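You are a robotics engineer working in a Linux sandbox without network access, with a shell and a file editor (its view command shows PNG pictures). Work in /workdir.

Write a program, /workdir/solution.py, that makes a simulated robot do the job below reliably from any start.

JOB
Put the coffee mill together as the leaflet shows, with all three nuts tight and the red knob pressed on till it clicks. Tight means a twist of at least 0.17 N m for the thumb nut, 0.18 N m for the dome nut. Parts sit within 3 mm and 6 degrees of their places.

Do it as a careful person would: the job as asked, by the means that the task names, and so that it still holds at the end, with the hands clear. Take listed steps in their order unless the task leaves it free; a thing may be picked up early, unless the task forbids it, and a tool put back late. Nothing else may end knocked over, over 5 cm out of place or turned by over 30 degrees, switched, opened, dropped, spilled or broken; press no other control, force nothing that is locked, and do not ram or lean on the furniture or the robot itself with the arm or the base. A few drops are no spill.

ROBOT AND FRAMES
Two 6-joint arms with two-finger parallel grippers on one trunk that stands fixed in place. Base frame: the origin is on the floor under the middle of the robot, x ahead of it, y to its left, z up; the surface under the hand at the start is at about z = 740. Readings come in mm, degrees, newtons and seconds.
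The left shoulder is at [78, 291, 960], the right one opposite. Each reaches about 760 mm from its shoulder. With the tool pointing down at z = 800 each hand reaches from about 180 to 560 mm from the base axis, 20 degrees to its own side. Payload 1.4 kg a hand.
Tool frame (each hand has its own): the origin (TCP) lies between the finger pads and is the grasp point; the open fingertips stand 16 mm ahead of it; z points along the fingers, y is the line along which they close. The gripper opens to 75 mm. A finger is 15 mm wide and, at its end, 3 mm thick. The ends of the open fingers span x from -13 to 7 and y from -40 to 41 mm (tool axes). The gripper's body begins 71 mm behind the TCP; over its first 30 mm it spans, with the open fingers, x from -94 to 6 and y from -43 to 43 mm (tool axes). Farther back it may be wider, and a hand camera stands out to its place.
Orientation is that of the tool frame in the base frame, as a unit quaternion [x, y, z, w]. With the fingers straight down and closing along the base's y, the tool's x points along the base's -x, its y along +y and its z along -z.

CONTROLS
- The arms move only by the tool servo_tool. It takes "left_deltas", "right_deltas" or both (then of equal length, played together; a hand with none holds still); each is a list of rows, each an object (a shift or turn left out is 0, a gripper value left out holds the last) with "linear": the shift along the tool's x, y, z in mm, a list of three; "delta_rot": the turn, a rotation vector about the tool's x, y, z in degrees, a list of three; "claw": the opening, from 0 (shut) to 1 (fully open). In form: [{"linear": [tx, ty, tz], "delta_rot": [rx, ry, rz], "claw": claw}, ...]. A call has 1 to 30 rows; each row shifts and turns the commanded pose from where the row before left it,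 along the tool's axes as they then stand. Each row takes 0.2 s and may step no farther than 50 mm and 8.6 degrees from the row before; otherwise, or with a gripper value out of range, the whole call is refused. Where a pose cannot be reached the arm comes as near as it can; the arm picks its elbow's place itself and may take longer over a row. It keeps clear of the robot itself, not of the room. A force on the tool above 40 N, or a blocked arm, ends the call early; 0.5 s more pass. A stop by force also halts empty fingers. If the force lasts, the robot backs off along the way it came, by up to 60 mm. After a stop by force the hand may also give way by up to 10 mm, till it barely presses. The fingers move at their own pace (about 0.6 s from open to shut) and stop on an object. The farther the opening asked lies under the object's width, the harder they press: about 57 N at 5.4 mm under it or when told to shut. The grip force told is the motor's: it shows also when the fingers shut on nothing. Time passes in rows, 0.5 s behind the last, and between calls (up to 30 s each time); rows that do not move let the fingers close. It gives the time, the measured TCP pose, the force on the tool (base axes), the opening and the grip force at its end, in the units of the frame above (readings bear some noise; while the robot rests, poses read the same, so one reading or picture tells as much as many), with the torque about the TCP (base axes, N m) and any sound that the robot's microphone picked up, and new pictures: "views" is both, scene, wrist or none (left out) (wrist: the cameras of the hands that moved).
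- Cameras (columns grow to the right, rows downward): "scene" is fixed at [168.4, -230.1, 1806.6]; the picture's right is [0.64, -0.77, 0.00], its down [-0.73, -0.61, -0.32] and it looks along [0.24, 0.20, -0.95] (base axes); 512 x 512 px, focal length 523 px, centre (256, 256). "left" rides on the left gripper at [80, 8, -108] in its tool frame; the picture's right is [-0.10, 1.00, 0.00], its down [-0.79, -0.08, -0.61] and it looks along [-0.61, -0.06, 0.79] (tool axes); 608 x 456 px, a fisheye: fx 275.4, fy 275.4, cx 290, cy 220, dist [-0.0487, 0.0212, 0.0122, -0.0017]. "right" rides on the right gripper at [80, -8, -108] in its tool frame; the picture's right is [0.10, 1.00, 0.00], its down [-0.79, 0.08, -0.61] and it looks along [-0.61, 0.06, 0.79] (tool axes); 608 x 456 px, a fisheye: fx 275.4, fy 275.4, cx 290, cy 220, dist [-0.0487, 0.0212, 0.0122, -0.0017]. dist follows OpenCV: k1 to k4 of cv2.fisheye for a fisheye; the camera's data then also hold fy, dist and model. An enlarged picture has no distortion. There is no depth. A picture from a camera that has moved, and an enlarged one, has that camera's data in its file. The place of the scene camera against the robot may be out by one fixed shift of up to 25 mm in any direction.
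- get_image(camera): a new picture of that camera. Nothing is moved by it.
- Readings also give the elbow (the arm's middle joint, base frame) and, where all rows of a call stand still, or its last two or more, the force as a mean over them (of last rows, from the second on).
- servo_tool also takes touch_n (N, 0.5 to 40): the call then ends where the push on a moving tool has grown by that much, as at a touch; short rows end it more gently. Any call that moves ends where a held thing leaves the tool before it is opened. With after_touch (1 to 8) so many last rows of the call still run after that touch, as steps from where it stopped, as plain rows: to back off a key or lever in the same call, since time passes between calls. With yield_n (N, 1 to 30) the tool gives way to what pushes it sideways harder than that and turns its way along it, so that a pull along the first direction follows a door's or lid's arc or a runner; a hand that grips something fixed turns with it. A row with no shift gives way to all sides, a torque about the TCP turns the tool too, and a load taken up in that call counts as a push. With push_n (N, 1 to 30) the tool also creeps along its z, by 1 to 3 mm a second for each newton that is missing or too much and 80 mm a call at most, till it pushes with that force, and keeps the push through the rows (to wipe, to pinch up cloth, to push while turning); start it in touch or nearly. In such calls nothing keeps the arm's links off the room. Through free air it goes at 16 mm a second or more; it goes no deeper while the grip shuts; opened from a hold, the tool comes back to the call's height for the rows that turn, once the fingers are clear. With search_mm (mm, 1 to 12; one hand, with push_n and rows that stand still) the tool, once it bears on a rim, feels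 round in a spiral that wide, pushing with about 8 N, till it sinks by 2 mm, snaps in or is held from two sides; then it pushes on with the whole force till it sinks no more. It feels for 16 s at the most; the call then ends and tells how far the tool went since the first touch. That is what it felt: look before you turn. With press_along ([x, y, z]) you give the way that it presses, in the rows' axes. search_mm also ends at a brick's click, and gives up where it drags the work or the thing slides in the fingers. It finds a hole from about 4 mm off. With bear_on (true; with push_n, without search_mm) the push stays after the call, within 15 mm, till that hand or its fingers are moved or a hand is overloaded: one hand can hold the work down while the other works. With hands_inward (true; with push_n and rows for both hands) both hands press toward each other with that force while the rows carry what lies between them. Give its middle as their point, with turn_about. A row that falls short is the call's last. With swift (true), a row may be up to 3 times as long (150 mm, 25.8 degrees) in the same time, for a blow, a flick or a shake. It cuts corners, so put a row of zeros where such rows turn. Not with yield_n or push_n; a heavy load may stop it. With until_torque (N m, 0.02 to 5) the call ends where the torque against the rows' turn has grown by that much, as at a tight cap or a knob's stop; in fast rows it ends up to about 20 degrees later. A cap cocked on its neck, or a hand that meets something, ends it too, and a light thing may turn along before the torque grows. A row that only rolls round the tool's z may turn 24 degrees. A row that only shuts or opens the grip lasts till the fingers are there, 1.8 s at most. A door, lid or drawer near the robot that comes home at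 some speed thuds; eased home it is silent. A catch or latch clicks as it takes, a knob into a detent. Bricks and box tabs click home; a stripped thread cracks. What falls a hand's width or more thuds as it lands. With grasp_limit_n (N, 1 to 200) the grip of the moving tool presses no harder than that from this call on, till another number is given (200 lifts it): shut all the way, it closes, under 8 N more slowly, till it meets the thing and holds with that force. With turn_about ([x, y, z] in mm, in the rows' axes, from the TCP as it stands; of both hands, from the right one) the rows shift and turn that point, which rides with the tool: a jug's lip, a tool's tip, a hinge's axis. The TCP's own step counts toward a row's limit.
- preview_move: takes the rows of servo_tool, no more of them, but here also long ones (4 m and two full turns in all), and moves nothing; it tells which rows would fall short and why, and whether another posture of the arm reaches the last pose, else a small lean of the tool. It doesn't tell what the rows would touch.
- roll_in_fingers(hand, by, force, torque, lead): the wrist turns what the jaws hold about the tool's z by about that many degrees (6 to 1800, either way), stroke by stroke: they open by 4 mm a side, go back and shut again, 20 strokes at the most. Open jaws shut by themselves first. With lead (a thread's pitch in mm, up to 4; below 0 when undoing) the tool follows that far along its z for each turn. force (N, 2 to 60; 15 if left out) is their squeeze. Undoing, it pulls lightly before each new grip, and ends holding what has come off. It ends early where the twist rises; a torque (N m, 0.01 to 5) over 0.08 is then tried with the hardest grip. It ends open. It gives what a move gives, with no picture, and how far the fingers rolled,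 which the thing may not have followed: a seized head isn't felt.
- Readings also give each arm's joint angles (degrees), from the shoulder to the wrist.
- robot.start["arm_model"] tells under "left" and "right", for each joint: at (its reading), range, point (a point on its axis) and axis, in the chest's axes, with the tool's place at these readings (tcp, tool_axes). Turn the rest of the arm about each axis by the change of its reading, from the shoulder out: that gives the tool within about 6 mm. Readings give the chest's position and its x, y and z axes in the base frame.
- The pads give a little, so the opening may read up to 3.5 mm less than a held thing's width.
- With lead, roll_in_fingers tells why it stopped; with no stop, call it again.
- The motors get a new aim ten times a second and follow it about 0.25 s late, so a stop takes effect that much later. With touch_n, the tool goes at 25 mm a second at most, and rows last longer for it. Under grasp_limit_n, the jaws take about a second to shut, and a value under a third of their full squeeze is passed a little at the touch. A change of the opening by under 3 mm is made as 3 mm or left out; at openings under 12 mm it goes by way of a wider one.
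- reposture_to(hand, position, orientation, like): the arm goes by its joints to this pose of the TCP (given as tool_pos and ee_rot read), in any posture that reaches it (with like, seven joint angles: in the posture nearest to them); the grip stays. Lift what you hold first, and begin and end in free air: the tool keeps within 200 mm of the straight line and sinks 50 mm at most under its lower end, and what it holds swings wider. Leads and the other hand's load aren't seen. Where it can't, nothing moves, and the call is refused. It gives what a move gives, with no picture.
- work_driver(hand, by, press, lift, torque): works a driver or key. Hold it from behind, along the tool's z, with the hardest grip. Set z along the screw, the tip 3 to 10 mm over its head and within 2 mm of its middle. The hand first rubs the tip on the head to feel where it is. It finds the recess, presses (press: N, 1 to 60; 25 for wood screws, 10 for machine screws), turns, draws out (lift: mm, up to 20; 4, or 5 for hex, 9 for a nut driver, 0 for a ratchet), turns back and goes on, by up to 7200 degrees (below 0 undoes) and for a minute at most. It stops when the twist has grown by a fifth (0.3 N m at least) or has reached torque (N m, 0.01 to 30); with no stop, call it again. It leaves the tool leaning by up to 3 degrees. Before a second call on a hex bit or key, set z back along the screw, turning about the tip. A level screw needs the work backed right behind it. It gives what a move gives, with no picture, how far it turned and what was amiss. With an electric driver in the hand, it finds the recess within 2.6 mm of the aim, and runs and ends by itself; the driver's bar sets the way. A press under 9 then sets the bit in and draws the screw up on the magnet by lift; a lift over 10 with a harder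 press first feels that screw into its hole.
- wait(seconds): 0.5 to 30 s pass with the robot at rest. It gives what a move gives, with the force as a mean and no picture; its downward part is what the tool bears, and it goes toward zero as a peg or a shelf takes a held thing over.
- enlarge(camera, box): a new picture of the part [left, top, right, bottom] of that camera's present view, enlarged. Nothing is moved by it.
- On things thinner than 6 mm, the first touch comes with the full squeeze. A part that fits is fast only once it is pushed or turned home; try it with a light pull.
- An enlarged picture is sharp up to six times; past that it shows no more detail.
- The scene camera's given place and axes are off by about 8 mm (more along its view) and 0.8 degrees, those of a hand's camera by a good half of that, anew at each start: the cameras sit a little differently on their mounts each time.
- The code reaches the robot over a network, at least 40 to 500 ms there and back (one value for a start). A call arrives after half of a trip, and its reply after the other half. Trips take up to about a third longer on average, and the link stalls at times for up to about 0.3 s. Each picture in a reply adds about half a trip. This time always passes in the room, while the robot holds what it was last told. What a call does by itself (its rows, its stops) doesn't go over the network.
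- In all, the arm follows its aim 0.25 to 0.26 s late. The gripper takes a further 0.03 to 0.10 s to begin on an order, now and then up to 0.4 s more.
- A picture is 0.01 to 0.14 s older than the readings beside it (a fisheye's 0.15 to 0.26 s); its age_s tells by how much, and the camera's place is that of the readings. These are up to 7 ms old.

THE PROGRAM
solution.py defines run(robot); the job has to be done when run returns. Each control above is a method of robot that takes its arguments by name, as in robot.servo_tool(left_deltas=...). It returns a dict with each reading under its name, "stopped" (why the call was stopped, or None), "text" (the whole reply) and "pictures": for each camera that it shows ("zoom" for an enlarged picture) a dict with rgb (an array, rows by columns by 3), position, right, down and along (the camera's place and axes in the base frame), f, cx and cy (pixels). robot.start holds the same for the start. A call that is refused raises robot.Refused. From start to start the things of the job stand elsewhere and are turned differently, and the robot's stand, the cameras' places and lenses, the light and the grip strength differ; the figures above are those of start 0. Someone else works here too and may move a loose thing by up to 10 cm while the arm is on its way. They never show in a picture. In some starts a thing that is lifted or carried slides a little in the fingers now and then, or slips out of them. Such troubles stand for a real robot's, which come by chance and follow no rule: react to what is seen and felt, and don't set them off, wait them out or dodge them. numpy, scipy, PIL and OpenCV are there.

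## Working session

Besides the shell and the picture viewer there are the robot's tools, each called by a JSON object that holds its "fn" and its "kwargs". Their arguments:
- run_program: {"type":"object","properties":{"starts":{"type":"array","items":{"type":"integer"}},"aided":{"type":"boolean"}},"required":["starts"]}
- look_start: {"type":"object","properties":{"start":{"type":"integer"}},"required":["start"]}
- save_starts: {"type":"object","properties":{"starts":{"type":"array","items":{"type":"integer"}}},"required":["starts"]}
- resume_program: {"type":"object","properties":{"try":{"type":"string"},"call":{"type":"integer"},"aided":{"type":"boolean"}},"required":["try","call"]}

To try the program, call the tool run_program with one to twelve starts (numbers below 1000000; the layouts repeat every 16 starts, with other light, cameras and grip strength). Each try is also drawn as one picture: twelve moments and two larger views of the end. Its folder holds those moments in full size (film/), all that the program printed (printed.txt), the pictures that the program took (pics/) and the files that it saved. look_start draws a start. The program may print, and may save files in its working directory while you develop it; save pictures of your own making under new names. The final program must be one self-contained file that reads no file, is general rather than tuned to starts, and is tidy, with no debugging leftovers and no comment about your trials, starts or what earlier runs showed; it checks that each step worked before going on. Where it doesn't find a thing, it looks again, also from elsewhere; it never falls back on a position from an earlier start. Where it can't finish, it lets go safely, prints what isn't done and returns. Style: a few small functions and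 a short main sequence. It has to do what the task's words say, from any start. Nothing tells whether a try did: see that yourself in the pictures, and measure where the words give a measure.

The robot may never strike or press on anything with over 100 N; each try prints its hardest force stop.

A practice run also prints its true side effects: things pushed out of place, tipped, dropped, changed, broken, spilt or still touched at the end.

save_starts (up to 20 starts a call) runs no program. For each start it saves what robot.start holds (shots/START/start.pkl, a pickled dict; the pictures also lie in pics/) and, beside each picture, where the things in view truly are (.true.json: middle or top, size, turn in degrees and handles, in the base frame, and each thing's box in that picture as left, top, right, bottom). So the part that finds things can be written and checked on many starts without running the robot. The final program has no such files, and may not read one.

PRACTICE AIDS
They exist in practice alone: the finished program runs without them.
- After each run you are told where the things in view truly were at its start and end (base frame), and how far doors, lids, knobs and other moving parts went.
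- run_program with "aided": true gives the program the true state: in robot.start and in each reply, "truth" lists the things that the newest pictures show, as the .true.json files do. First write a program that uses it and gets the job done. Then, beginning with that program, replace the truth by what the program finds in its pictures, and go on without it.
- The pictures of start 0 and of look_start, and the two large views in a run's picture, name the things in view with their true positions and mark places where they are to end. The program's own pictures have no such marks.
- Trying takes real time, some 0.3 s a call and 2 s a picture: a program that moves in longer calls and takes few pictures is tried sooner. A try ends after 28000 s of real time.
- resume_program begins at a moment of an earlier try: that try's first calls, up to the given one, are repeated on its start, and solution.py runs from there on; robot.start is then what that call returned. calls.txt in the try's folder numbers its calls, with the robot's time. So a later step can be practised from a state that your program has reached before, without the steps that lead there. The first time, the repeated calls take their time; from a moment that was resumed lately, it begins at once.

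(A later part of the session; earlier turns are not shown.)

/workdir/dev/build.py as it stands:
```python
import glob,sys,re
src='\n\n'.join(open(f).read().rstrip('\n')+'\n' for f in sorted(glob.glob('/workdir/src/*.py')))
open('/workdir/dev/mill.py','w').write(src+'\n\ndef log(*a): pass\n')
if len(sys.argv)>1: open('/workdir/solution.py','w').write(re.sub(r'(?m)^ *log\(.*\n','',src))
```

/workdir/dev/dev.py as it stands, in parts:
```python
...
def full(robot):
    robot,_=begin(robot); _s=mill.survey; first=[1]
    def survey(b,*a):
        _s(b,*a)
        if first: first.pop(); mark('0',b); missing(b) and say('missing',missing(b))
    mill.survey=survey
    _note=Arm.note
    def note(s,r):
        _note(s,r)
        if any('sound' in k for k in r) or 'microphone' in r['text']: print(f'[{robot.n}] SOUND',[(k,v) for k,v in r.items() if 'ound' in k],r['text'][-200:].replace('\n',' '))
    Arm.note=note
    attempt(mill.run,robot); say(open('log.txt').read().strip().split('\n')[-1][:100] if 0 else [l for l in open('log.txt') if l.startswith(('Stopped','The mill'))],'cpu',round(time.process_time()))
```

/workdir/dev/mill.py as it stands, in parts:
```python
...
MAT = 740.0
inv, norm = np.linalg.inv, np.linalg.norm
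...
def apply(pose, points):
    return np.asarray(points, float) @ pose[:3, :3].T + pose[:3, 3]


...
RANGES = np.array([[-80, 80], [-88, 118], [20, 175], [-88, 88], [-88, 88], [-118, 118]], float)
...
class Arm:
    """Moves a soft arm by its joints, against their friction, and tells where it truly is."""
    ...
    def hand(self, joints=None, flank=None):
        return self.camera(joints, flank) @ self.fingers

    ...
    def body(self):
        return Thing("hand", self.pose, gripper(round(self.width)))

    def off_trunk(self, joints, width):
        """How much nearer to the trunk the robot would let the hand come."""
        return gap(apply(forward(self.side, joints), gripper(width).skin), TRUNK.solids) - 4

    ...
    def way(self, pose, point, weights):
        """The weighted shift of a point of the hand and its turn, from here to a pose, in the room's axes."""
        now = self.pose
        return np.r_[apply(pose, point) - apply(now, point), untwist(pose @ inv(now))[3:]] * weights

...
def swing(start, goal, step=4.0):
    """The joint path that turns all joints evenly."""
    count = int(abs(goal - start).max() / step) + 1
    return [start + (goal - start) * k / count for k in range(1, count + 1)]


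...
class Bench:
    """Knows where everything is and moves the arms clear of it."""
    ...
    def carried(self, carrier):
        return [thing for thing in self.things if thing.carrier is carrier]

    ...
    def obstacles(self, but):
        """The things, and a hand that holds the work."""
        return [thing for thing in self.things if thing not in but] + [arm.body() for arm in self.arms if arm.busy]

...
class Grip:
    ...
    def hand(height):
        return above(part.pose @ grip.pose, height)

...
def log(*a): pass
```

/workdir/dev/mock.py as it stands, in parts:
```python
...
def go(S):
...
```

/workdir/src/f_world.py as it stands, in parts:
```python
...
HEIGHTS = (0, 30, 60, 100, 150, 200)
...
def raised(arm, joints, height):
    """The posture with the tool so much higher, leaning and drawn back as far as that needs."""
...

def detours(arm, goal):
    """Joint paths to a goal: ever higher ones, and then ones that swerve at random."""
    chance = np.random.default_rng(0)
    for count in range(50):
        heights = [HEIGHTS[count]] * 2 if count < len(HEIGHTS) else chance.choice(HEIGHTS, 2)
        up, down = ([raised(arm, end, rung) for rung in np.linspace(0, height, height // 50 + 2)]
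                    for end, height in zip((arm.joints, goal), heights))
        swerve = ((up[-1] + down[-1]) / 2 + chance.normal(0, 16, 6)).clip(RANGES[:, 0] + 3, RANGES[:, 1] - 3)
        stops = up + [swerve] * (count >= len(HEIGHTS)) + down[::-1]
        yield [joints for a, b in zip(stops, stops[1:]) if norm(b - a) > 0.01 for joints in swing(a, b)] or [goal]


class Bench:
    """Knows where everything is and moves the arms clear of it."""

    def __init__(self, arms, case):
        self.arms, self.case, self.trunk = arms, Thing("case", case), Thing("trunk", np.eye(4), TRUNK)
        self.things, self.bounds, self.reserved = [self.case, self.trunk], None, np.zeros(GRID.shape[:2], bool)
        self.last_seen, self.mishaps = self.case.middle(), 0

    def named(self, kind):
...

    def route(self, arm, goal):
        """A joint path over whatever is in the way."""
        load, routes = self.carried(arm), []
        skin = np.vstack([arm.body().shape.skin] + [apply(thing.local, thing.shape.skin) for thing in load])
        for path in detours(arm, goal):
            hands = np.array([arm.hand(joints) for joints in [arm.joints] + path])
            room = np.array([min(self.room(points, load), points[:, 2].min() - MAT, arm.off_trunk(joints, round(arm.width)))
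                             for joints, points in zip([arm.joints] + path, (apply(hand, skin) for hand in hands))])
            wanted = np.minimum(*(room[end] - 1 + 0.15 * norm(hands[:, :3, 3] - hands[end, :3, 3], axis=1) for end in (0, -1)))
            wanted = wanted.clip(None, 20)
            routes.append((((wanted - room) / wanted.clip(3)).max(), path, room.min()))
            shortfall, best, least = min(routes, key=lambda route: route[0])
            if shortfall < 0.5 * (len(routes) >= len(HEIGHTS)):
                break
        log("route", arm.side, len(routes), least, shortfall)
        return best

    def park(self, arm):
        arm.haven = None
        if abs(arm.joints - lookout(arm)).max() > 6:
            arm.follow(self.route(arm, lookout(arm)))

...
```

```bash
cd /workdir/dev; cat > t_route.py <<'E'
import mock
from mock import *
r0=Bench.route
def route(s,arm,goal):
    p=r0(s,arm,goal)
    load=s.carried(arm); skin=np.vstack([arm.body().shape.skin]+[apply(t.local,t.shape.skin) for t in load])
    rows=[]
    for j in [arm.joints]+p:
        P=apply(arm.hand(j),skin); t=min(s.obstacles(load),key=lambda t:t.gap(P)); rows.append((t.kind,t.gap(P),P[:,2].min()-MAT,arm.off_trunk(j,round(arm.width)),j,arm.hand(j)[:3,3]))
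    if min(min(r[1:4]) for r in rows)<0:
        print('ROUTE',arm.side,[t.kind for t in load])
        for r in rows[::2]+rows[-1:]: print('  %s %.0f mat %.0f trunk %.0f'%r[:4],np.round(r[4]),np.round(r[5]))
    return p
Bench.route=route
go(int(sys.argv[1]))
E
(N=1 python t_route.py 11 > m2.txt 2>&1 &); N=11 python t_route.py 3 > m1.txt 2>&1; cat m2.txt m1.txt | cut -c1-150
```

```text
ROUTE left ['drawer']
  trunk 10 mat 20 trunk 71 [-31.  11. 136.  25. -14. -57.] [283. 160. 800.]
  case 8 mat 41 trunk 98 [-31.  11. 129.  28. -11. -53.] [322. 150. 830.]
  case -6 mat 67 trunk 122 [-30.  10. 121.  32.  -8. -49.] [358. 143. 865.]
  case 2 mat 97 trunk 134 [-29.  10. 113.  35.  -4. -45.] [390. 139. 904.]
  case 36 mat 131 trunk 149 [-28.   9. 105.  38.  -1. -41.] [416. 138. 947.]
  case 40 mat 168 trunk 164 [-27.   9.  97.  42.   2. -36.] [438. 141. 992.]
  case 40 mat 208 trunk 174 [-26.   8.  89.  45.   5. -32.] [ 454.  147. 1038.]
  case 40 mat 250 trunk 173 [-26.   8.  81.  49.   9. -28.] [ 464.  156. 1086.]
  case 40 mat 232 trunk 183 [-28.  12.  80.  49.   9. -20.] [ 464.  131. 1059.]
  case 40 mat 213 trunk 186 [-30.  17.  79.  50.   9. -13.] [ 461.  107. 1032.]
  case 40 mat 194 trunk 167 [-32.  21.  78.  50.   8.  -5.] [ 455.   84. 1004.]
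  case 40 mat 175 trunk 149 [-34.  25.  76.  51.   8.   2.] [448.  61. 977.]
  case 40 mat 154 trunk 135 [-37.  29.  75.  51.   8.  10.] [439.  39. 949.]
  spindle 29 mat 132 trunk 124 [-39.  34.  74.  51.   8.  17.] [427.  19. 921.]
  spindle 20 mat 109 trunk 111 [-41.  38.  73.  52.   8.  25.] [414.  -1. 893.]
  case 20 mat 84 trunk 98 [-43.  42.  72.  52.   8.  32.] [400. -18. 865.]
  case 21 mat 54 trunk 94 [-43.  44.  76.  47.   8.  32.] [400. -18. 835.]
  block 13 mat 24 trunk 94 [-43.  46.  79.  41.   8.  32.] [400. -18. 805.]
  block 13 mat 24 trunk 94 [-43.  46.  79.  41.   8.  32.] [400. -18. 805.]
11 STAND[272   5]70['thumb nut'] carry:thumb nut/r16>16@[ 395 -263] skim/r0x1 STAND[273   5]70=[] carry:drawer/l16>16@[ 386 -119] route50!-6/1.3 drawe
ROUTE left []
  case 40 mat 284 trunk 97 [20. -5. 95. 80.  0.  0.] [ 284.  381. 1041.]
  case 40 mat 324 trunk 126 [20. -7. 87. 85. -0.  0.] [ 283.  381. 1081.]
  case 40 mat 309 trunk 102 [14. -7. 91. 77.  0. -2.] [ 309.  366. 1067.]
  case 40 mat 295 trunk 79 [ 9. -8. 96. 69.  1. -4.] [ 333.  346. 1053.]
  case 40 mat 282 trunk 67 [  3.  -8. 100.  61.   1.  -6.] [ 354.  323. 1040.]
  case 40 mat 269 trunk 66 [ -2.  -9. 105.  53.   1.  -8.] [ 371.  295. 1028.]
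  case 40 mat 258 trunk 75 [ -8. -10. 110.  45.   1. -10.] [ 384.  265. 1017.]
  case 40 mat 247 trunk 84 [-14. -10. 114.  38.   2. -12.] [ 393.  233. 1007.]
  case 40 mat 237 trunk 92 [-19. -11. 119.  30.   2. -14.] [396. 199. 997.]
  case 40 mat 229 trunk 102 [-25. -11. 123.  22.   2. -16.] [394. 165. 989.]
  case 40 mat 222 trunk 103 [-29. -11. 126.  14.   3. -16.] [396. 134. 982.]
  case 40 mat 209 trunk 97 [-33.  -8. 128.   6.   5. -15.] [401. 106. 977.]
  hand 28 mat 194 trunk 90 [-37.  -6. 130.  -2.   7. -13.] [402.  78. 972.]
  hand 15 mat 181 trunk 88 [-41.  -3. 132. -10.   9. -11.] [400.  50. 968.]
  hand 0 mat 168 trunk 85 [-45.  -1. 133. -17.  11.  -9.] [393.  23. 964.]
  hand -2 mat 156 trunk 79 [-49.   2. 135. -25.  13.  -7.] [384.  -2. 961.]
  hand 1 mat 146 trunk 70 [-52.   4. 137. -33.  15.  -6.] [371. -26. 958.]
  hand -3 mat 136 trunk 57 [-56.   6. 138. -41.  17.  -4.] [355. -48. 957.]
  hand 3 mat 128 trunk 43 [-60.   9. 140. -49.  19.  -2.] [336. -68. 956.]
  hand 11 mat 122 trunk 25 [-64.  11. 142. -57.  21.  -0.] [315. -85. 955.]
  hand 15 mat 119 trunk 16 [-66.  13. 143. -61.  22.   1.] [304. -92. 955.]
3 STAND[ 389 -130]-134['dome nut'] carry:dome nut/l0>0@[290 150] skim/r0x1 STAND[ 390 -130]-134=[] drawe/r0 push/r4^-90 STAND[ 390 -130]-134=[] spind/
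```

```bash
cd /workdir/dev; python - <<'E'
s=open('/workdir/src/f_world.py').read()
a=s.index('def detours'); b=s.index('class Bench')
s=s[:a]+'''def arches(arm, goal):
    """Ever higher joint paths to a goal."""
    for height in HEIGHTS:
        up, down = ([raised(arm, end, rung) for rung in np.linspace(0, height, height // 50 + 2)] for end in (arm.joints, goal))
        stops = up + down[::-1]
        steps = [joints for a, b in zip(stops, stops[1:]) if norm(b - a) > 0.01 for joints in swing(a, b)]
        yield np.array([arm.joints, *steps[:-1], goal])


def swerved(path, step, chance):
    """The path with a random swerve round one of its steps."""
    before, after = np.minimum(chance.integers(2, 20, 2), (step, len(path) - 1 - step))
    bump = np.interp(range(len(path)), [step - before, step, step + after], [0, 1, 0])
    swerve = np.outer(bump, chance.normal(0, chance.uniform(0.3, 1.6) * min(before, after), 6))
    return (path + swerve).clip(np.minimum(path, RANGES[:, 0] + 3), np.maximum(path, RANGES[:, 1] - 3))


'''+s[b:]
a=s.index('    def route(self'); b=s.index('    def park(self')
s=s[:a]+'''    def crowding(self, arm, path):
        """At each step of a path, by what share the hand and its load have less room than they should."""
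        load, hands = self.carried(arm), np.array([arm.hand(joints) for joints in path])
        skin = np.vstack([arm.body().shape.skin] + [apply(thing.local, thing.shape.skin) for thing in load])
        room = np.array([min(self.room(points, load), points[:, 2].min() - MAT, arm.off_trunk(joints, round(arm.width)))
                         for joints, points in zip(path, (apply(hand, skin) for hand in hands))])
        wanted = np.minimum(*(room[end] - 1 + 0.15 * norm(hands[:, :3, 3] - hands[end, :3, 3], axis=1) for end in (0, -1)))
        return (wanted.clip(None, 20) - room).clip(0) / wanted.clip(3, 20)

    def route(self, arm, goal):
        """A joint path over or round whatever is in the way."""
        routes, chance = [], np.random.default_rng(self.mishaps)
        for path in arches(arm, goal):
            routes.append((self.crowding(arm, path), path))
            if not routes[-1][0].any():
                return path[1:]
        for count in range(240):
            routes.sort(key=lambda route: route[0].max() + route[0].sum() / 10)
            if routes[0][0].max() < 0.3 + count / 400:
                break
            rank = chance.integers(len(routes)) // 2
            crowding, path = routes[rank]
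            path = swerved(path, crowding.argmax(), chance)
            routes[rank] = min(routes[rank], (self.crowding(arm, path), path), key=lambda route: route[0].max() + route[0].sum() / 10)
        log("route", arm.side, count, routes[0][0].max())
        return routes[0][1][1:]

'''+s[b:]
open('/workdir/src/f_world.py','w').write(s)
E
python build.py
sed -i "s/if tag=='route' and .*/if tag=='route' and a[1]>0: out.append(f'route{a[1]}!{a[2]:.2f}')/" mock.py
sed -i 's/for j in \[arm.joints\]+p:/for j in [arm.joints]+list(p):/' t_route.py
(N=1 python t_route.py 11 > m2.txt 2>&1 &); N=11 python t_route.py 3 > m1.txt 2>&1; cat m2.txt m1.txt | cut -c1-350
```

```text
11 STAND[272   5]70['thumb nut'] carry:thumb nut/r16>16@[ 395 -263] skim/r0x1 STAND[273   5]70=[] carry:drawer/l16>16@[ 386 -119] route21!0.10 drawe/r8 push/r4^-90 | sim 183 cpu 41
3 STAND[ 389 -130]-134['dome nut'] carry:dome nut/l0>0@[290 150] skim/r0x1 STAND[ 390 -130]-134=[] drawe/r0 push/r4^-90 STAND[ 390 -130]-134=[] spind/r0 ring /r24 hoppe/r24 thumb/r0 <70> thumb/r0 <120> bush/r0 lid/l32 colla/r0 crank/r0 hold0.73 crank-84 dome /r0 route18!0.30 <230> | sim 696 cpu 82
```

```bash
cd /workdir/dev; python - <<'E'
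s=open('dev.py').read()
a=s.index("        if any('sound' in k"); b=s.index("    Arm.note=note")
s=s[:a]+"        if r.get('heard'): print(f'[{robot.n}] SOUND',r['heard'])\n"+s[b:]
open('dev.py','w').write(s)
E
cat > ../solution.py <<'E'
import sys; sys.path.insert(0,'/workdir/dev')
from dev import *
def run(robot): full(robot)
E
python build.py; python -m pyflakes mill.py 2>&1 | head; python -c "
import dev,resource; print(resource.getrusage(0).ru_maxrss/1024)"; sed -n '/^class Screwing/,$p' ../src/k_screwing.py | sed -n '28,135p'; cp -r ../src ../src_036
```

```text
python3.13: No module named pyflakes
87.5703125
        for angle in range(0, 50 * way, way):
            hand = self.hand(angle, 0)
            spare = min(leeway(self.arm.solve(hand)), self.bench.room(apply(hand, skin[skin[:, 2] < 5]), [self.nut]))
            if spare < 1.5:
                break
            if spare > 6:
                yield angle

    def turn_to(self, angle, height, pace=15, **options):
        angles = np.linspace(self.angle, angle, int(abs(angle - self.angle) / pace) + 2)[1:]
        self.angle = angle
        self.arm.follow([self.arm.solve(self.hand(a, height)) for a in angles], swift=pace > 8, **options)

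    def turn_back(self):
        self.turn_to(self.ends[0], self.height, 20, width=self.width + 10)

    def turn_on(self, angle, pace, **options):
        """Turns the gripped nut to an angle; gives the twist that is felt, or None if the fingers slip off."""
        self.height = max(0, self.height - PITCHES[self.nut.kind] * (self.angle - angle) / 360)
        try:
            self.turn_to(angle, self.height, pace, **options)
        except Slipped:
            self.angle -= self.arm.way(self.hand(angle, self.height), (0, 0, 0), 1)[5]
            log("slipped off", self.angle, self.arm.width)
            return None
        log("stroke" if options else "firm", self.arm.reply[self.arm.side + "_ft_torque"][2], self.arm.width, self.arm.way(self.hand(self.angle, self.height), (0, 0, 0), 1))
        return self.arm.reply[self.arm.side + "_ft_torque"][2]

    def see_nut(self):
        """Measures where the mill is and how high the nut stands over its seat."""
        self.arm.resync()
        view = self.arm.look(self.nut.middle(), 85)
        self.seat.find(view)
        others = self.bench.solids([self.nut])
        pose, found, _ = max((fit([view], self.nut.shape, self.seat.pose(height), within((0.5, 0.5, 3), 0.3), 1, others)
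                              for height in np.arange(0, self.height + 3, 1.5)), key=lambda result: result[1])
        log("nut", self.nut, view, pose, found, others, untwist(inv(self.seat.pose()) @ pose))
        if found < 0.3:
            raise Lost(self.nut, "is not on its thread")
        if found > 0.5:
            self.height = max(0, (inv(self.seat.pose()) @ pose)[2, 3])
        self.nut.put(self.seat.pose(self.height), self.bench.case)

    def start(self):
        """Presses the nut on and turns it till the thread has it."""
        entry, lead_in = self.seat.entries[0], LEAD_INS[self.nut.kind]
        for _ in range(3):
            self.turn_to(self.ends[0], entry + 4)
            self.seat.local, self.ends, self.angle = self.seat.local @ turn(z=self.angle), self.ends - self.angle, 0
            self.fitting.aim(entry + 3, 0.6)
            self.grip = inv(self.nut.local)
            self.fitting.lower(entry - lead_in - 3.5, entry - lead_in)
            before = self.seat.miss()[2]
            self.turn_to(self.ends[1], entry - lead_in - 5, 7)
            self.height = self.seat.miss()[2]
            log("started", self.seat.miss())
            if self.height < max(entry - lead_in, min(entry - lead_in + 1.2, before - 0.5)):
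                return self.nut.put(self.seat.pose(self.height), self.bench.case)
            self.arm.move(self.hand(self.angle, entry + 4))
        raise Failed(f"the {self.nut.kind} does not take")

    def run_down(self):
        """Turns the nut with a light grip till it begins to resist or must be down."""
        self.turn_back()
        self.see_nut()
        per_stroke, before = PITCHES[self.nut.kind] * (self.ends[0] - self.ends[1]) / 360, 0
        for count in range(1, int(1.2 * self.height / per_stroke) + 3):
            felt = self.turn_on(self.ends[1], 15, width=self.width - 2.5)
            self.turn_back()
            if felt is None or felt + before > SNUG * 2:
                return
            if count % 4 == 0:
                self.see_nut()
            before = felt

    def tighten(self):
        """Turns the nut slowly with the firmest grip till it keeps resisting."""
        felt = [0] * 16
        for _ in range(16):
            self.see_nut()
            self.arm.settle(self.hand(self.angle, self.height), 1)
            self.arm.jaws(0)
            if self.arm.width < self.width - 8:
                raise Lost(self.nut, "was missed by the fingers")
            last = 0
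            while last is not None and self.angle > self.ends[1] + 8:
                last = self.turn_on(max(self.angle - 15, self.ends[1]), 5)
                felt.append(TIGHT + 0.05 if last is None else min(last, TIGHT + 0.1))
                if np.mean(felt[-4:]) > TIGHT or np.mean(felt[-16:]) > SNUG + 0.03:
                    return
            self.turn_back()
        raise Failed(f"the {self.nut.kind} does not get tight")

    def finish(self):
        """Screws the nut down tight and leaves it."""
        self.seat.find(self.arm.look(self.nut.middle(), 85))
        angles = [*self.free_angles(5), *self.free_angles(-5)] or [0]
        self.ends = np.array([max(angles), min(angles)])
        log("ends", self.ends)
        if self.ends[0] - self.ends[1] < 20:
            raise Failed(f"there is no room to turn the {self.nut.kind}")
        if self.fitting:
            self.start()
        self.run_down()
        self.tighten()
        self.turn_to(self.angle, self.height, width=self.width + 10)
        self.see_nut()
        self.arm.move(above(self.arm.pose, 30))
```

{"fn": "run_program", "kwargs": {"starts": [17,20,22,23,24,27,29,31,35,46]}}

```text
start 17: the program ran to its end; ended at 2662 s after 968 calls; force stops 0; side effects: none; picture: runs/036_start17/film.png
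truly, at the start (base frame, mm): mill case middle [319.0, 115.0, 796.0], turned -81.0 degrees; grounds drawer middle [330.0, 313.0, 763.0], turned -96.0 degrees; burr spindle middle [548.0, 117.0, 797.0], turned 72.0 degrees; ring burr middle [544.0, 227.0, 751.0], turned -1.0 degrees; copper hopper middle [464.0, 206.0, 763.0], turned -92.0 degrees; bearing bush middle [454.0, -114.0, 754.0], turned 99.0 degrees; hopper lid middle [583.0, 348.0, 747.0], turned -90.0 degrees; notched collar middle [546.0, -206.0, 744.0], turned 73.0 degrees; mill crank middle [320.0, -212.0, 753.0], turned -143.0 degrees; thumb nut middle [476.0, 10.0, 747.0], turned -40.0 degrees; thumb nut middle [397.0, -158.0, 747.0], turned -83.0 degrees; dome nut middle [357.0, -80.0, 749.0], turned -8.0 degrees; crank knob middle [484.0, -215.0, 753.0], turned 119.0 degrees; spindle rest middle [535.0, -78.0, 750.0], turned 90.0 degrees
truly, at the end (base frame, mm): mill case middle [321.0, 75.0, 796.0], turned -21.0 degrees; grounds drawer middle [354.0, 321.0, 763.0], turned -96.0 degrees; burr spindle middle [548.0, 117.0, 797.0], turned 72.0 degrees; ring burr middle [544.0, 227.0, 751.0], turned -1.0 degrees; copper hopper middle [464.0, 206.0, 763.0], turned -92.0 degrees; bearing bush middle [454.0, -114.0, 754.0], turned 99.0 degrees; hopper lid middle [583.0, 348.0, 747.0], turned -90.0 degrees; notched collar middle [546.0, -206.0, 744.0], turned 73.0 degrees; mill crank middle [320.0, -212.0, 753.0], turned -143.0 degrees; thumb nut middle [476.0, 10.0, 747.0], turned -40.0 degrees; thumb nut middle [397.0, -158.0, 747.0], turned -83.0 degrees; dome nut middle [357.0, -80.0, 749.0], turned -8.0 degrees; crank knob middle [484.0, -215.0, 753.0], turned 119.0 degrees; dark bar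 middle [302.0, 535.0, 748.0], turned -90.0 degrees; dark bar middle [252.0, 535.0, 748.0], turned -90.0 degrees; linen tray middle [485.0, 530.0, 763.0], turned -90.0 degrees
missing {'dome nut'}
[174] !! the case was missed by the fingers <assemble insert_drawer stand_case skim take>
[302] !! the case was missed by the fingers <assemble insert_drawer stand_case skim take>
[434] !! the case was missed by the fingers <assemble insert_drawer stand_case skim take>
[550] !! the case was missed by the fingers <assemble insert_drawer stand_case skim take>
[703] !! the drawer was missed by the fingers <assemble insert_drawer __init__ fetch pick_up take>
[823] !! the drawer was missed by the fingers <assemble insert_drawer __init__ fetch pick_up take>
[962] !! the drawer was missed by the fingers <assemble insert_drawer __init__ fetch pick_up take>
['Stopped, as it went wrong too often. Not done: drawer, spindle, ring burr, hopper, thumb nut, thumb nut, bush, lid, collar, crank, dome nut, knob, last check.\n'] cpu 618

start 20: the program ran to its end; ended at 2089 s after 1057 calls; force stops 0; side effects: none; picture: runs/036_start20/film.png
truly, at the start (base frame, mm): mill case middle [441.0, -83.0, 796.0], turned -73.0 degrees; grounds drawer middle [300.0, 134.0, 763.0], turned -82.0 degrees; burr spindle middle [242.0, -172.0, 797.0], turned 173.0 degrees; ring burr middle [547.0, 68.0, 751.0], turned -7.0 degrees; copper hopper middle [455.0, 124.0, 763.0], turned -94.0 degrees; bearing bush middle [479.0, -245.0, 754.0], turned 3.0 degrees; hopper lid middle [573.0, 190.0, 747.0], turned -93.0 degrees; notched collar middle [526.0, -307.0, 744.0], turned -116.0 degrees; mill crank middle [367.0, -329.0, 753.0], turned 2.0 degrees; thumb nut middle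 [561.0, -54.0, 747.0], turned -106.0 degrees; thumb nut middle [403.0, -208.0, 747.0], turned 43.0 degrees; dome nut middle [271.0, -272.0, 749.0], turned 118.0 degrees; crank knob middle [634.0, -348.0, 753.0], turned 48.0 degrees; dark bar middle [252.0, 385.0, 748.0], turned -90.0 degrees; dark bar middle [302.0, 385.0, 748.0], turned -90.0 degrees
truly, at the end (base frame, mm): mill case middle [283.0, 18.0, 796.0], turned -106.0 degrees; grounds drawer middle [261.0, 25.0, 775.0], turned -106.0 degrees; burr spindle middle [282.0, 17.0, 875.0], turned 67.0 degrees; ring burr middle [283.0, 18.0, 841.0], turned -105.0 degrees; copper hopper middle [282.0, 18.0, 863.0], turned -61.0 degrees; hopper lid middle [282.0, 17.0, 893.0], turned -121.0 degrees; notched collar middle [282.0, 17.0, 906.0], turned -21.0 degrees; mill crank middle [272.0, -23.0, 924.0], turned -104.0 degrees; thumb nut middle [250.0, 77.0, 850.0], turned -101.0 degrees; thumb nut middle [316.0, -41.0, 850.0], turned -81.0 degrees; dome nut middle [282.0, 16.0, 932.0], turned 76.0 degrees; crank knob middle [262.0, -63.0, 937.0], turned -87.0 degrees; dark bar middle [302.0, 385.0, 748.0], turned -90.0 degrees; dark bar middle [252.0, 385.0, 748.0], turned -90.0 degrees; linen tray middle [485.0, 380.0, 763.0], turned -90.0 degrees; blue mailer right inner wall middle [359.0, 573.0, 741.0], turned to -0.0 degrees (shut 90.0, open 0.0)
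truly, parts that move: blue mailer right inner wall turns from 90 (shut) to 0 (open) degrees: -0 at the start, -0 to -0 on the way, -0 at the end
[102] !! the right arm was held up: stopped in row 10 (right hand): the held thing left the tool; the commanded pose is now the measured one <assemble insert_drawer stand_case skim follow send>
[949] !! the knob is not on the mill <assemble mount_knob leave see>
[962] !! the knob is not on the mill <assemble mount_knob press_knob approach locate see>
[977] !! the knob is not on the mill <assemble mount_knob press_knob approach locate see>
[990] !! the knob is not on the mill <assemble mount_knob press_knob approach locate see>
['The mill is together.\n'] cpu 301

start 22: the program ran to its end; ended at 4163 s after 1594 calls; force stops 2, the hardest at 50 N; side effects: none; picture: runs/036_start22/film.png
truly, at the start (base frame, mm): mill case middle [330.0, 90.0, 796.0], turned -104.0 degrees; grounds drawer middle [328.0, 274.0, 763.0], turned -69.0 degrees; burr spindle middle [503.0, -231.0, 797.0], turned 32.0 degrees; ring burr middle [408.0, -60.0, 751.0], turned -93.0 degrees; copper hopper middle [472.0, 231.0, 763.0], turned -85.0 degrees; bearing bush middle [558.0, 168.0, 754.0], turned 85.0 degrees; hopper lid middle [504.0, 74.0, 747.0], turned 141.0 degrees; notched collar middle [471.0, -142.0, 744.0], turned 8.0 degrees; mill crank middle [284.0, -114.0, 753.0], turned -110.0 degrees; thumb nut middle [398.0, -168.0, 747.0], turned 122.0 degrees; thumb nut middle [467.0, -46.0, 747.0], turned 175.0 degrees; dome nut middle [531.0, -172.0, 749.0], turned 138.0 degrees; crank knob middle [426.0, -238.0, 753.0], turned -101.0 degrees; spindle rest middle [535.0, -78.0, 750.0], turned 90.0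 degrees; coffee mill leaflet middle [697.0, 72.0, 873.0], turned -90.0 degrees
truly, at the end (base frame, mm): mill case middle [336.0, 90.0, 796.0], turned -163.0 degrees; grounds drawer middle [329.0, 113.0, 775.0], turned -163.0 degrees; copper hopper middle [336.0, 89.0, 863.0], turned -118.0 degrees; hopper lid middle [335.0, 90.0, 893.0], turned 117.0 degrees; notched collar middle [336.0, 90.0, 905.0], turned 6.0 degrees; mill crank middle [357.0, 53.0, 921.0], turned -60.0 degrees; thumb nut middle [304.0, 30.0, 850.0], turned -28.0 degrees; thumb nut middle [368.0, 150.0, 850.0], turned 66.0 degrees; dome nut middle [531.0, -172.0, 749.0], turned 138.0 degrees; crank knob middle [426.0, -238.0, 753.0], turned -101.0 degrees; dark bar middle [302.0, 535.0, 748.0], turned -90.0 degrees; dark bar middle [252.0, 535.0, 748.0], turned -90.0 degrees; linen tray middle [485.0, 530.0, 763.0], turned -90.0 degrees
[102] !! the left arm was held up: stopped in row 4 (left hand): the force on the tool passed its limit at 40 N (the readings are from after the stop); the commanded pose is now the measured one <assemble insert_drawer stand_case skim move follow send>
[119] !! the left arm was held up: stopped in row 4 (left hand): the force on the tool passed its limit at 50 N (the readings are from after the stop); the commanded pose is now the measured one <assemble insert_drawer __init__ fetch pick_up take approach settle move follow send>
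[673] !! the bush is not where it was <assemble mount_bush mount __init__ fetch pick_up take approach locate>
[712] !! the bush is not where it was <assemble mount_bush mount __init__ fetch pick_up take approach locate>
[941] !! the crank is not on the mill <assemble mount_crank leave see>
[1092] !! the crank is not on the mill <assemble mount_crank leave see>
[1217] !! the crank was not found <assemble next_part>
[1322] !! the crank was not found <assemble next_part>
[1445] !! the crank was not found <assemble next_part>
[1554] !! the crank was not found <assemble next_part>
[1588] !! the crank is not where it was <assemble mount_crank __init__ fetch carry pick_up take approach locate>
['Stopped, as it went wrong too often. Not done: crank, dome nut, knob, last check.\n'] cpu 1371

start 23: the program ran to its end; ended at 1847 s after 827 calls; force stops 0; side effects: none; picture: runs/036_start23/film.png
truly, at the start (base frame, mm): mill case middle [362.0, -4.0, 796.0], turned -83.0 degrees; grounds drawer middle [218.0, 207.0, 763.0], turned -46.0 degrees; burr spindle middle [471.0, -28.0, 797.0], turned -85.0 degrees; ring burr middle [451.0, 162.0, 751.0], turned -25.0 degrees; copper hopper middle [363.0, 225.0, 763.0], turned -92.0 degrees; bearing bush middle [561.0, -240.0, 754.0], turned -24.0 degrees; hopper lid middle [466.0, 295.0, 747.0], turned -90.0 degrees; notched collar middle [232.0, -106.0, 744.0], turned 176.0 degrees; mill crank middle [194.0, -225.0, 753.0], turned -171.0 degrees; thumb nut middle [270.0, -158.0, 747.0], turned 80.0 degrees; thumb nut middle [366.0, -135.0, 747.0], turned -108.0 degrees; dome nut middle [422.0, -227.0, 749.0], turned 143.0 degrees; crank knob middle [286.0, -230.0, 753.0], turned 135.0 degrees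; spindle rest middle [435.0, -128.0, 750.0], turned 90.0 degrees; coffee mill leaflet middle [597.0, 22.0, 873.0], turned -90.0 degrees
truly, at the end (base frame, mm): mill case middle [277.0, 15.0, 796.0], turned -161.0 degrees; grounds drawer middle [269.0, 37.0, 775.0], turned -161.0 degrees; burr spindle middle [278.0, 15.0, 875.0], turned -133.0 degrees; ring burr middle [278.0, 15.0, 841.0], turned 19.0 degrees; copper hopper middle [278.0, 15.0, 863.0], turned 64.0 degrees; bearing bush middle [277.0, 15.0, 887.0], turned -58.0 degrees; hopper lid middle [277.0, 15.0, 893.0], turned -178.0 degrees; notched collar middle [278.0, 15.0, 905.0], turned -137.0 degrees; mill crank middle [194.0, -225.0, 753.0], turned -171.0 degrees; thumb nut middle [248.0, -46.0, 850.0], turned -138.0 degrees; thumb nut middle [307.0, 76.0, 850.0], turned 31.0 degrees; dome nut middle [422.0, -227.0, 749.0], turned 143.0 degrees; crank knob middle [336.0, -210.0, 753.0], turned -124.0 degrees; dark bar middle [202.0, 485.0, 748.0], turned -90.0 degrees; linen tray middle [385.0, 480.0, 763.0], turned -90.0 degrees; spindle rest middle [435.0, -128.0, 750.0], turned 90.0 degrees
truly, parts that move: blue mailer right inner wall turns from 90 (shut) to 0 (open) degrees: -0 at the start, -0 to -0 on the way, -0 at the end
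[101] !! the right arm was held up: stopped in row 19 (right hand): the held thing left the tool; the commanded pose is now the measured one <assemble insert_drawer stand_case skim follow send>
[139] !! the drawer is not where it was <assemble insert_drawer __init__ fetch carry pick_up take approach locate>
[593] !! the bush is not where it was <assemble mount_bush mount __init__ fetch pick_up take approach locate>
[761] !! no grip serves for the crank <assemble mount_crank __init__ fetch carry>
[775] !! the left arm can't reach there <assemble mount_crank __init__ fetch pick_up take approach move follow>
[785] !! no grip serves for the crank <assemble mount_crank __init__ fetch carry>
[794] !! no grip serves for the crank <assemble mount_crank __init__ fetch carry>
[803] !! no grip serves for the crank <assemble mount_crank __init__ fetch carry>
[812] !! no grip serves for the crank <assemble mount_crank __init__ fetch carry>
[821] !! no grip serves for the crank <assemble mount_crank __init__ fetch carry>
['Stopped, as it went wrong too often. Not done: crank, dome nut, knob, last check.\n'] cpu 358

start 24: the program ran to its end; ended at 3549 s after 1523 calls; force stops 0; side effects: none; picture: runs/036_start24/film.png
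truly, at the start (base frame, mm): mill case middle [410.0, -67.0, 796.0], turned -179.0 degrees; grounds drawer middle [270.0, 101.0, 763.0], turned 169.0 degrees; burr spindle middle [502.0, -331.0, 797.0], turned -7.0 degrees; ring burr middle [487.0, 92.0, 751.0], turned -74.0 degrees; copper hopper middle [408.0, 123.0, 763.0], turned -89.0 degrees; bearing bush middle [357.0, -183.0, 754.0], turned 55.0 degrees; hopper lid middle [576.0, 189.0, 747.0], turned 10.0 degrees; notched collar middle [623.0, -340.0, 744.0], turned -58.0 degrees; mill crank middle [257.0, -295.0, 753.0], turned -78.0 degrees; thumb nut middle [375.0, -328.0, 747.0], turned -21.0 degrees; thumb nut middle [273.0, -33.0, 747.0], turned 17.0 degrees; dome nut middle [318.0, -332.0, 749.0], turned 69.0 degrees; crank knob middle [263.0, -195.0, 753.0], turned -69.0 degrees; spindle rest middle [485.0, -228.0, 750.0], turned 90.0 degrees; dark bar middle [252.0, 385.0, 748.0], turned -90.0 degrees; dark bar middle [202.0, 385.0, 748.0], turned -90.0 degrees
truly, at the end (base frame, mm): mill case middle [269.0, -75.0, 796.0], turned 171.0 degrees; grounds drawer middle [272.0, -51.0, 775.0], turned 171.0 degrees; copper hopper middle [269.0, -75.0, 863.0], turned -144.0 degrees; hopper lid middle [268.0, -75.0, 893.0], turned -26.0 degrees; notched collar middle [268.0, -75.0, 906.0], turned -68.0 degrees; mill crank middle [228.0, -69.0, 924.0], turned 171.0 degrees; thumb nut middle [214.0, -114.0, 850.0], turned 134.0 degrees; thumb nut middle [324.0, -35.0, 850.0], turned 180.0 degrees; dome nut middle [268.0, -75.0, 932.0], turned 112.0 degrees; crank knob middle [186.0, -62.0, 937.0], turned -18.0 degrees; dark bar middle [252.0, 385.0, 748.0], turned -90.0 degrees; dark bar middle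 [202.0, 385.0, 748.0], turned -90.0 degrees; linen tray middle [435.0, 380.0, 763.0], turned -90.0 degrees; blue mailer right inner wall middle [309.0, 573.0, 741.0], turned to -0.0 degrees (shut 90.0, open 0.0); spindle rest middle [485.0, -228.0, 750.0], turned 90.0 degrees; mint tin middle [480.0, 565.0, 749.0], turned 3.0 degrees
truly, parts that move: blue mailer right inner wall turns from 90 (shut) to 0 (open) degrees: -0 at the start, -0 to -0 on the way, -0 at the end
[262] !! the ring burr does not go in <assemble <lambda> mount enter>
[333] !! the ring burr does not go in <assemble <lambda> mount enter>
[403] !! the ring burr does not go in <assemble <lambda> mount enter>
[465] !! the ring burr does not go in <assemble <lambda> mount enter>
[538] !! the ring burr does not go in <assemble <lambda> mount enter>
[653] !! the left arm can't reach there <assemble screw_thumb_nut __init__ __init__ fetch pick_up take approach move follow>
[1110] !! the right arm was held up: stopped in row 7 (right hand): the held thing left the tool; the commanded pose is now the measured one <assemble mount __init__ travel follow send>
[1418] !! the crank is not to be seen <assemble mount_knob __init__ look find see_spindle see_crank>
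['The mill is together.\n'] cpu 484

start 27: the program ran to its end; ended at 3449 s after 1379 calls; force stops 0; side effects: none; picture: runs/036_start27/film.png
truly, at the start (base frame, mm): mill case middle [312.0, -55.0, 796.0], turned -2.0 degrees; grounds drawer middle [219.0, 157.0, 763.0], turned -90.0 degrees; burr spindle middle [457.0, 22.0, 797.0], turned 16.0 degrees; ring burr middle [453.0, 130.0, 751.0], turned -56.0 degrees; copper hopper middle [370.0, 146.0, 763.0], turned -86.0 degrees; bearing bush middle [463.0, -240.0, 754.0], turned 31.0 degrees; hopper lid middle [473.0, 220.0, 747.0], turned -90.0 degrees; notched collar middle [273.0, -181.0, 744.0], turned -144.0 degrees; mill crank middle [262.0, -266.0, 753.0], turned 174.0 degrees; thumb nut middle [505.0, -295.0, 747.0], turned -136.0 degrees; thumb nut middle [464.0, -59.0, 747.0], turned 148.0 degrees; dome nut middle [186.0, -145.0, 749.0], turned 91.0 degrees; crank knob middle [326.0, -176.0, 753.0], turned 90.0 degrees; spindle rest middle [435.0, -178.0, 750.0], turned 90.0 degrees; coffee mill leaflet middle [602.0, -51.0, 873.0], turned -90.0 degrees
truly, at the end (base frame, mm): mill case middle [281.0, -27.0, 796.0], turned 12.0 degrees; grounds drawer middle [287.0, -50.0, 775.0], turned 12.0 degrees; burr spindle middle [282.0, -27.0, 875.0], turned 75.0 degrees; ring burr middle [282.0, -27.0, 841.0], turned 12.0 degrees; copper hopper middle [282.0, -28.0, 863.0], turned -124.0 degrees; hopper lid middle [282.0, -28.0, 893.0], turned -34.0 degrees; notched collar middle [282.0, -27.0, 906.0], turned -27.0 degrees; mill crank middle [293.0, 13.0, 921.0], turned 75.0 degrees; thumb nut middle [244.0, -84.0, 850.0], turned 134.0 degrees; thumb nut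 middle [319.0, 30.0, 850.0], turned 71.0 degrees; dome nut middle [186.0, -145.0, 749.0], turned 91.0 degrees; crank knob middle [411.0, -97.0, 753.0], turned 32.0 degrees; dark bar middle [202.0, 435.0, 748.0], turned -90.0 degrees; linen tray middle [385.0, 430.0, 763.0], turned -90.0 degrees; blue mailer right inner wall middle [259.0, 623.0, 741.0], turned to -0.0 degrees (shut 90.0, open 0.0); spindle rest middle [435.0, -178.0, 750.0], turned 90.0 degrees
truly, parts that move: blue mailer right inner wall turns from 90 (shut) to 0 (open) degrees: -0 at the start, -0 to -0 on the way, -0 at the end
missing {'dome nut'}
[255] !! the drawer is not where it was <assemble insert_drawer __init__ fetch pick_up take approach locate>
[293] !! the dome nut is not where it was <assemble insert_drawer stand_case carry pick_up take approach locate>
[329] !! the dome nut is not where it was <assemble insert_drawer stand_case carry pick_up take approach locate>
[363] !! the dome nut is not where it was <assemble insert_drawer stand_case carry pick_up take approach locate>
[996] !! the crank is not on the mill <assemble mount_crank leave see>
[1156] !! the dome nut is not where it was <assemble screw_dome_nut __init__ __init__ fetch carry pick_up take approach locate>
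[1190] !! the dome nut is not where it was <assemble screw_dome_nut __init__ __init__ fetch carry pick_up take approach locate>
[1236] !! the dome nut is not where it was <assemble screw_dome_nut __init__ __init__ fetch carry pick_up take approach locate>
[1269] !! the dome nut is not where it was <assemble screw_dome_nut __init__ __init__ fetch carry pick_up take approach locate>
[1304] !! the dome nut is not where it was <assemble screw_dome_nut __init__ __init__ fetch carry pick_up take approach locate>
[1338] !! the dome nut is not where it was <assemble screw_dome_nut __init__ __init__ fetch carry pick_up take approach locate>
[1373] !! the dome nut is not where it was <assemble screw_dome_nut __init__ __init__ fetch carry pick_up take approach locate>
['Stopped, as it went wrong too often. Not done: dome nut, knob, last check.\n'] cpu 797

start 29: the program ran to its end; ended at 2730 s after 1109 calls; force stops 2, the hardest at 40 N; side effects: none; picture: runs/036_start29/film.png
truly, at the start (base frame, mm): mill case middle [459.0, 81.0, 796.0], turned -5.0 degrees; grounds drawer middle [330.0, 326.0, 763.0], turned -86.0 degrees; burr spindle middle [298.0, -210.0, 797.0], turned 109.0 degrees; ring burr middle [512.0, 231.0, 751.0], turned 135.0 degrees; copper hopper middle [502.0, 321.0, 763.0], turned 174.0 degrees; bearing bush middle [451.0, -92.0, 754.0], turned 68.0 degrees; hopper lid middle [289.0, 104.0, 747.0], turned 76.0 degrees; notched collar middle [460.0, -207.0, 744.0], turned -128.0 degrees; mill crank middle [284.0, -62.0, 753.0], turned -86.0 degrees; thumb nut middle [340.0, 26.0, 747.0], turned 9.0 degrees; thumb nut middle [370.0, -160.0, 747.0], turned -26.0 degrees; dome nut middle [393.0, -35.0, 749.0], turned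 -113.0 degrees; crank knob middle [427.0, -151.0, 753.0], turned -165.0 degrees; spindle rest middle [535.0, -78.0, 750.0], turned 90.0 degrees; coffee mill leaflet middle [695.0, 39.0, 873.0], turned -90.0 degrees
truly, at the end (base frame, mm): mill case middle [372.0, 148.0, 796.0], turned 43.0 degrees; grounds drawer middle [389.0, 130.0, 775.0], turned 43.0 degrees; burr spindle middle [372.0, 148.0, 875.0], turned 107.0 degrees; ring burr middle [371.0, 148.0, 841.0], turned -139.0 degrees; copper hopper middle [371.0, 148.0, 863.0], turned 88.0 degrees; bearing bush middle [451.0, -92.0, 754.0], turned 68.0 degrees; hopper lid middle [265.0, 48.0, 747.0], turned -24.0 degrees; notched collar middle [460.0, -207.0, 744.0], turned -128.0 degrees; mill crank middle [284.0, -62.0, 753.0], turned -86.0 degrees; thumb nut middle [352.0, -95.0, 752.0], turned -86.0 degrees; thumb nut middle [370.0, -160.0, 747.0], turned -26.0 degrees; dome nut middle [393.0, -35.0, 749.0], turned -113.0 degrees; crank knob middle [427.0, -151.0, 753.0], turned -165.0 degrees; dark bar middle [302.0, 535.0, 748.0], turned -90.0 degrees; dark bar middle [252.0, 535.0, 748.0], turned -90.0 degrees; linen tray middle [485.0, 530.0, 763.0], turned -90.0 degrees
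[333] !! the hopper was missed by the fingers <assemble <lambda> mount __init__ fetch pick_up take>
[411] !! the thumb nut is not where it was <assemble screw_thumb_nut __init__ __init__ fetch pick_up take approach locate>
[466] !! the left arm was held up: stopped in row 4 (left hand): the force on the tool passed its limit at 40 N (the readings are from after the stop); the commanded pose is now the measured one <assemble screw_thumb_nut __init__ __init__ fetch carry set_down move follow send>
[536] !! the left arm was held up: stopped in row 4 (left hand): the force on the tool passed its limit at 40 N (the readings are from after the stop); the commanded pose is now the measured one <assemble screw_thumb_nut __init__ __init__ fetch carry set_down move follow send>
[686] !! the thumb nut can't be got hold of the right way <assemble screw_thumb_nut __init__ __init__ fetch>
[829] !! the thumb nut can't be got hold of the right way <assemble screw_thumb_nut __init__ __init__ fetch>
[964] !! the thumb nut can't be got hold of the right way <assemble screw_thumb_nut __init__ __init__ fetch>
[1103] !! the thumb nut can't be got hold of the right way <assemble screw_thumb_nut __init__ __init__ fetch>
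['Stopped, as it went wrong too often. Not done: thumb nut, thumb nut, bush, lid, collar, crank, dome nut, knob, last check.\n'] cpu 5543

start 31: the program ran to its end; ended at 1481 s after 780 calls; force stops 0; side effects: none; picture: runs/036_start31/film.png
truly, at the start (base frame, mm): mill case middle [533.0, -32.0, 796.0], turned -83.0 degrees; grounds drawer middle [349.0, 95.0, 763.0], turned -74.0 degrees; burr spindle middle [438.0, -294.0, 797.0], turned -137.0 degrees; ring burr middle [392.0, 262.0, 751.0], turned -166.0 degrees; copper hopper middle [525.0, 194.0, 763.0], turned -79.0 degrees; bearing bush middle [511.0, -142.0, 754.0], turned -25.0 degrees; hopper lid middle [632.0, 245.0, 747.0], turned 94.0 degrees; notched collar middle [719.0, -299.0, 744.0], turned -92.0 degrees; mill crank middle [489.0, -237.0, 753.0], turned 0.0 degrees; thumb nut middle [348.0, -203.0, 747.0], turned -117.0 degrees; thumb nut middle [346.0, -7.0, 747.0], turned 162.0 degrees; dome nut middle [400.0, -121.0, 749.0], turned 159.0 degrees; crank knob middle [366.0, -66.0, 753.0], turned -49.0 degrees; dark bar middle [302.0, 435.0, 748.0], turned -90.0 degrees; dark bar middle [352.0, 435.0, 748.0], turned -90.0 degrees; linen tray middle [535.0, 430.0, 763.0], turned -90.0 degrees
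truly, at the end (base frame, mm): mill case middle [343.0, 98.0, 796.0], turned -144.0 degrees; grounds drawer middle [329.0, 117.0, 775.0], turned -144.0 degrees; burr spindle middle [344.0, 98.0, 875.0], turned -169.0 degrees; copper hopper middle [344.0, 98.0, 863.0], turned -99.0 degrees; bearing bush middle [344.0, 98.0, 888.0], turned 27.0 degrees; hopper lid middle [343.0, 97.0, 893.0], turned 44.0 degrees; notched collar middle [719.0, -299.0, 744.0], turned -92.0 degrees; mill crank middle [489.0, -237.0, 753.0], turned 0.0 degrees; thumb nut middle [332.0, 31.0, 850.0], turned -114.0 degrees; thumb nut middle [354.0, 165.0, 850.0], turned -4.0 degrees; dome nut middle [400.0, -121.0, 749.0], turned 159.0 degrees; crank knob middle [366.0, -66.0, 753.0], turned -49.0 degrees; dark bar middle [302.0, 435.0, 748.0], turned -90.0 degrees; dark bar middle [352.0, 435.0, 748.0], turned -90.0 degrees; linen tray middle [535.0, 430.0, 763.0], turned -90.0 degrees; blue mailer right inner wall middle [409.0, 623.0, 741.0], turned to -0.0 degrees (shut 90.0, open 0.0)
truly, parts that move: blue mailer right inner wall turns from 90 (shut) to 0 (open) degrees: -0 at the start, -0 to -0 on the way, -0 at the end
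[707] !! the collar is not where it was <assemble mount __init__ fetch pick_up take approach locate>
[738] !! the right arm can't reach there <assemble mount __init__ fetch pick_up take approach move follow>
[746] !! no grip serves for the collar <assemble mount __init__ fetch carry>
[753] !! no grip serves for the collar <assemble mount __init__ fetch carry>
[760] !! no grip serves for the collar <assemble mount __init__ fetch carry>
[767] !! no grip serves for the collar <assemble mount __init__ fetch carry>
[774] !! no grip serves for the collar <assemble mount __init__ fetch carry>
['Stopped, as it went wrong too often. Not done: collar, crank, dome nut, knob, last check.\n'] cpu 226

start 35: the program ran to its end; ended at 2177 s after 1065 calls; force stops 0; side effects: none; picture: runs/036_start35/film.png
truly, at the start (base frame, mm): mill case middle [429.0, -110.0, 796.0], turned 166.0 degrees; grounds drawer middle [307.0, 57.0, 763.0], turned -74.0 degrees; burr spindle middle [402.0, -350.0, 797.0], turned 99.0 degrees; ring burr middle [532.0, 29.0, 751.0], turned 173.0 degrees; copper hopper middle [440.0, 92.0, 763.0], turned -90.0 degrees; bearing bush middle [556.0, -420.0, 754.0], turned -152.0 degrees; hopper lid middle [530.0, 108.0, 747.0], turned -77.0 degrees; notched collar middle [553.0, -161.0, 744.0], turned -60.0 degrees; mill crank middle [323.0, -282.0, 753.0], turned 66.0 degrees; thumb nut middle [516.0, -371.0, 747.0], turned -35.0 degrees; thumb nut middle [265.0, -177.0, 747.0], turned 158.0 degrees; dome nut middle [312.0, -50.0, 749.0], turned -86.0 degrees; crank knob middle [428.0, -247.0, 753.0], turned -22.0 degrees; spindle rest middle [535.0, -278.0, 750.0], turned 90.0 degrees; dark bar middle [252.0, 335.0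, 748.0], turned -90.0 degrees; dark bar middle [302.0, 335.0, 748.0], turned -90.0 degrees
truly, at the end (base frame, mm): mill case middle [370.0, -142.0, 796.0], turned -140.0 degrees; grounds drawer middle [355.0, -124.0, 775.0], turned -140.0 degrees; burr spindle middle [369.0, -143.0, 875.0], turned 121.0 degrees; ring burr middle [369.0, -143.0, 841.0], turned -139.0 degrees; copper hopper middle [369.0, -143.0, 863.0], turned -95.0 degrees; hopper lid middle [368.0, -143.0, 893.0], turned 108.0 degrees; notched collar middle [368.0, -143.0, 906.0], turned -63.0 degrees; mill crank middle [337.0, -170.0, 924.0], turned -140.0 degrees; thumb nut middle [376.0, -75.0, 850.0], turned 133.0 degrees; thumb nut middle [364.0, -210.0, 850.0], turned 165.0 degrees; dome nut middle [368.0, -144.0, 932.0], turned -170.0 degrees; crank knob middle [305.0, -197.0, 937.0], turned 126.0 degrees; dark bar middle [302.0, 335.0, 748.0], turned -90.0 degrees; dark bar middle [252.0, 335.0, 748.0], turned -90.0 degrees; blue mailer right inner wall middle [359.0, 523.0, 741.0], turned to -0.0 degrees (shut 90.0, open 0.0); blue mailer right wall top middle [359.0, 558.0, 741.0], turned to -0.0 degrees (shut 90.0, open 0.0)
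truly, parts that move: blue mailer right inner wall turns from 90 (shut) to 0 (open) degrees: -0 at the start, -0 to -0 on the way, -0 at the end; blue mailer right wall top turns from 90 (shut) to 0 (open) degrees: -0 at the start, -0 to -0 on the way, -0 at the end
[690] !! the left arm can't reach there <assemble mount enter lower move follow>
[740] !! the lid is not on the mill <assemble mount leave see>
[1029] !! the right arm can't reach there <last_touches turn_crank fork move follow>
['The mill is together.\n'] cpu 357

start 46: the program ran to its end; ended at 2407 s after 1182 calls; force stops 1, the hardest at 50 N; side effects: none; picture: runs/036_start46/film.png
truly, at the start (base frame, mm): mill case middle [375.0, 30.0, 796.0], turned 161.0 degrees; grounds drawer middle [267.0, 231.0, 763.0], turned -113.0 degrees; burr spindle middle [243.0, -154.0, 797.0], turned -36.0 degrees; ring burr middle [493.0, 202.0, 751.0], turned 179.0 degrees; copper hopper middle [405.0, 244.0, 763.0], turned -97.0 degrees; bearing bush middle [496.0, 62.0, 754.0], turned -177.0 degrees; hopper lid middle [607.0, 291.0, 747.0], turned -99.0 degrees; notched collar middle [497.0, -25.0, 744.0], turned 176.0 degrees; mill crank middle [195.0, 15.0, 753.0], turned 81.0 degrees; thumb nut middle [304.0, -247.0, 747.0], turned 82.0 degrees; thumb nut middle [385.0, -249.0, 747.0], turned -13.0 degrees; dome nut middle [595.0, -268.0, 749.0], turned -135.0 degrees; crank knob middle [496.0, -234.0, 753.0], turned -116.0 degrees; dark bar middle [252.0, 485.0, 748.0], turned -90.0 degrees; dark bar middle [202.0, 485.0, 748.0], turned -90.0 degrees; linen tray middle [435.0, 480.0, 763.0], turned -90.0 degrees
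truly, at the end (base frame, mm): mill case middle [297.0, -43.0, 796.0], turned 171.0 degrees; grounds drawer middle [299.0, -20.0, 775.0], turned 171.0 degrees; burr spindle middle [296.0, -43.0, 875.0], turned 81.0 degrees; ring burr middle [296.0, -43.0, 841.0], turned -9.0 degrees; copper hopper middle [297.0, -43.0, 863.0], turned -144.0 degrees; bearing bush middle [296.0, -43.0, 888.0], turned 92.0 degrees; hopper lid middle [296.0, -43.0, 893.0], turned -149.0 degrees; notched collar middle [296.0, -43.0, 906.0], turned -48.0 degrees; mill crank middle [256.0, -38.0, 924.0], turned 172.0 degrees; thumb nut middle [242.0, -84.0, 850.0], turned -122.0 degrees; thumb nut middle [351.0, -3.0, 850.0], turned 103.0 degrees; dome nut middle [296.0, -43.0, 932.0], turned 112.0 degrees; crank knob middle [215.0, -32.0, 938.0], turned 63.0 degrees; dark bar middle [252.0, 485.0, 748.0], turned -90.0 degrees; dark bar middle [202.0, 485.0, 748.0], turned -90.0 degrees; linen tray middle [435.0, 480.0, 763.0], turned -90.0 degrees
[122] !! the left arm was held up: out of reach <assemble insert_drawer __init__ fetch pick_up take jaws send>
[140] !! the left arm was held up: stopped in row 4 (left hand): the force on the tool passed its limit at 50 N (the readings are from after the stop); the commanded pose is now the measured one <assemble insert_drawer __init__ fetch pick_up take approach settle move follow send>
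[908] !! the dome nut was missed by the fingers <assemble screw_dome_nut finish tighten>
['The mill is together.\n'] cpu 359
```

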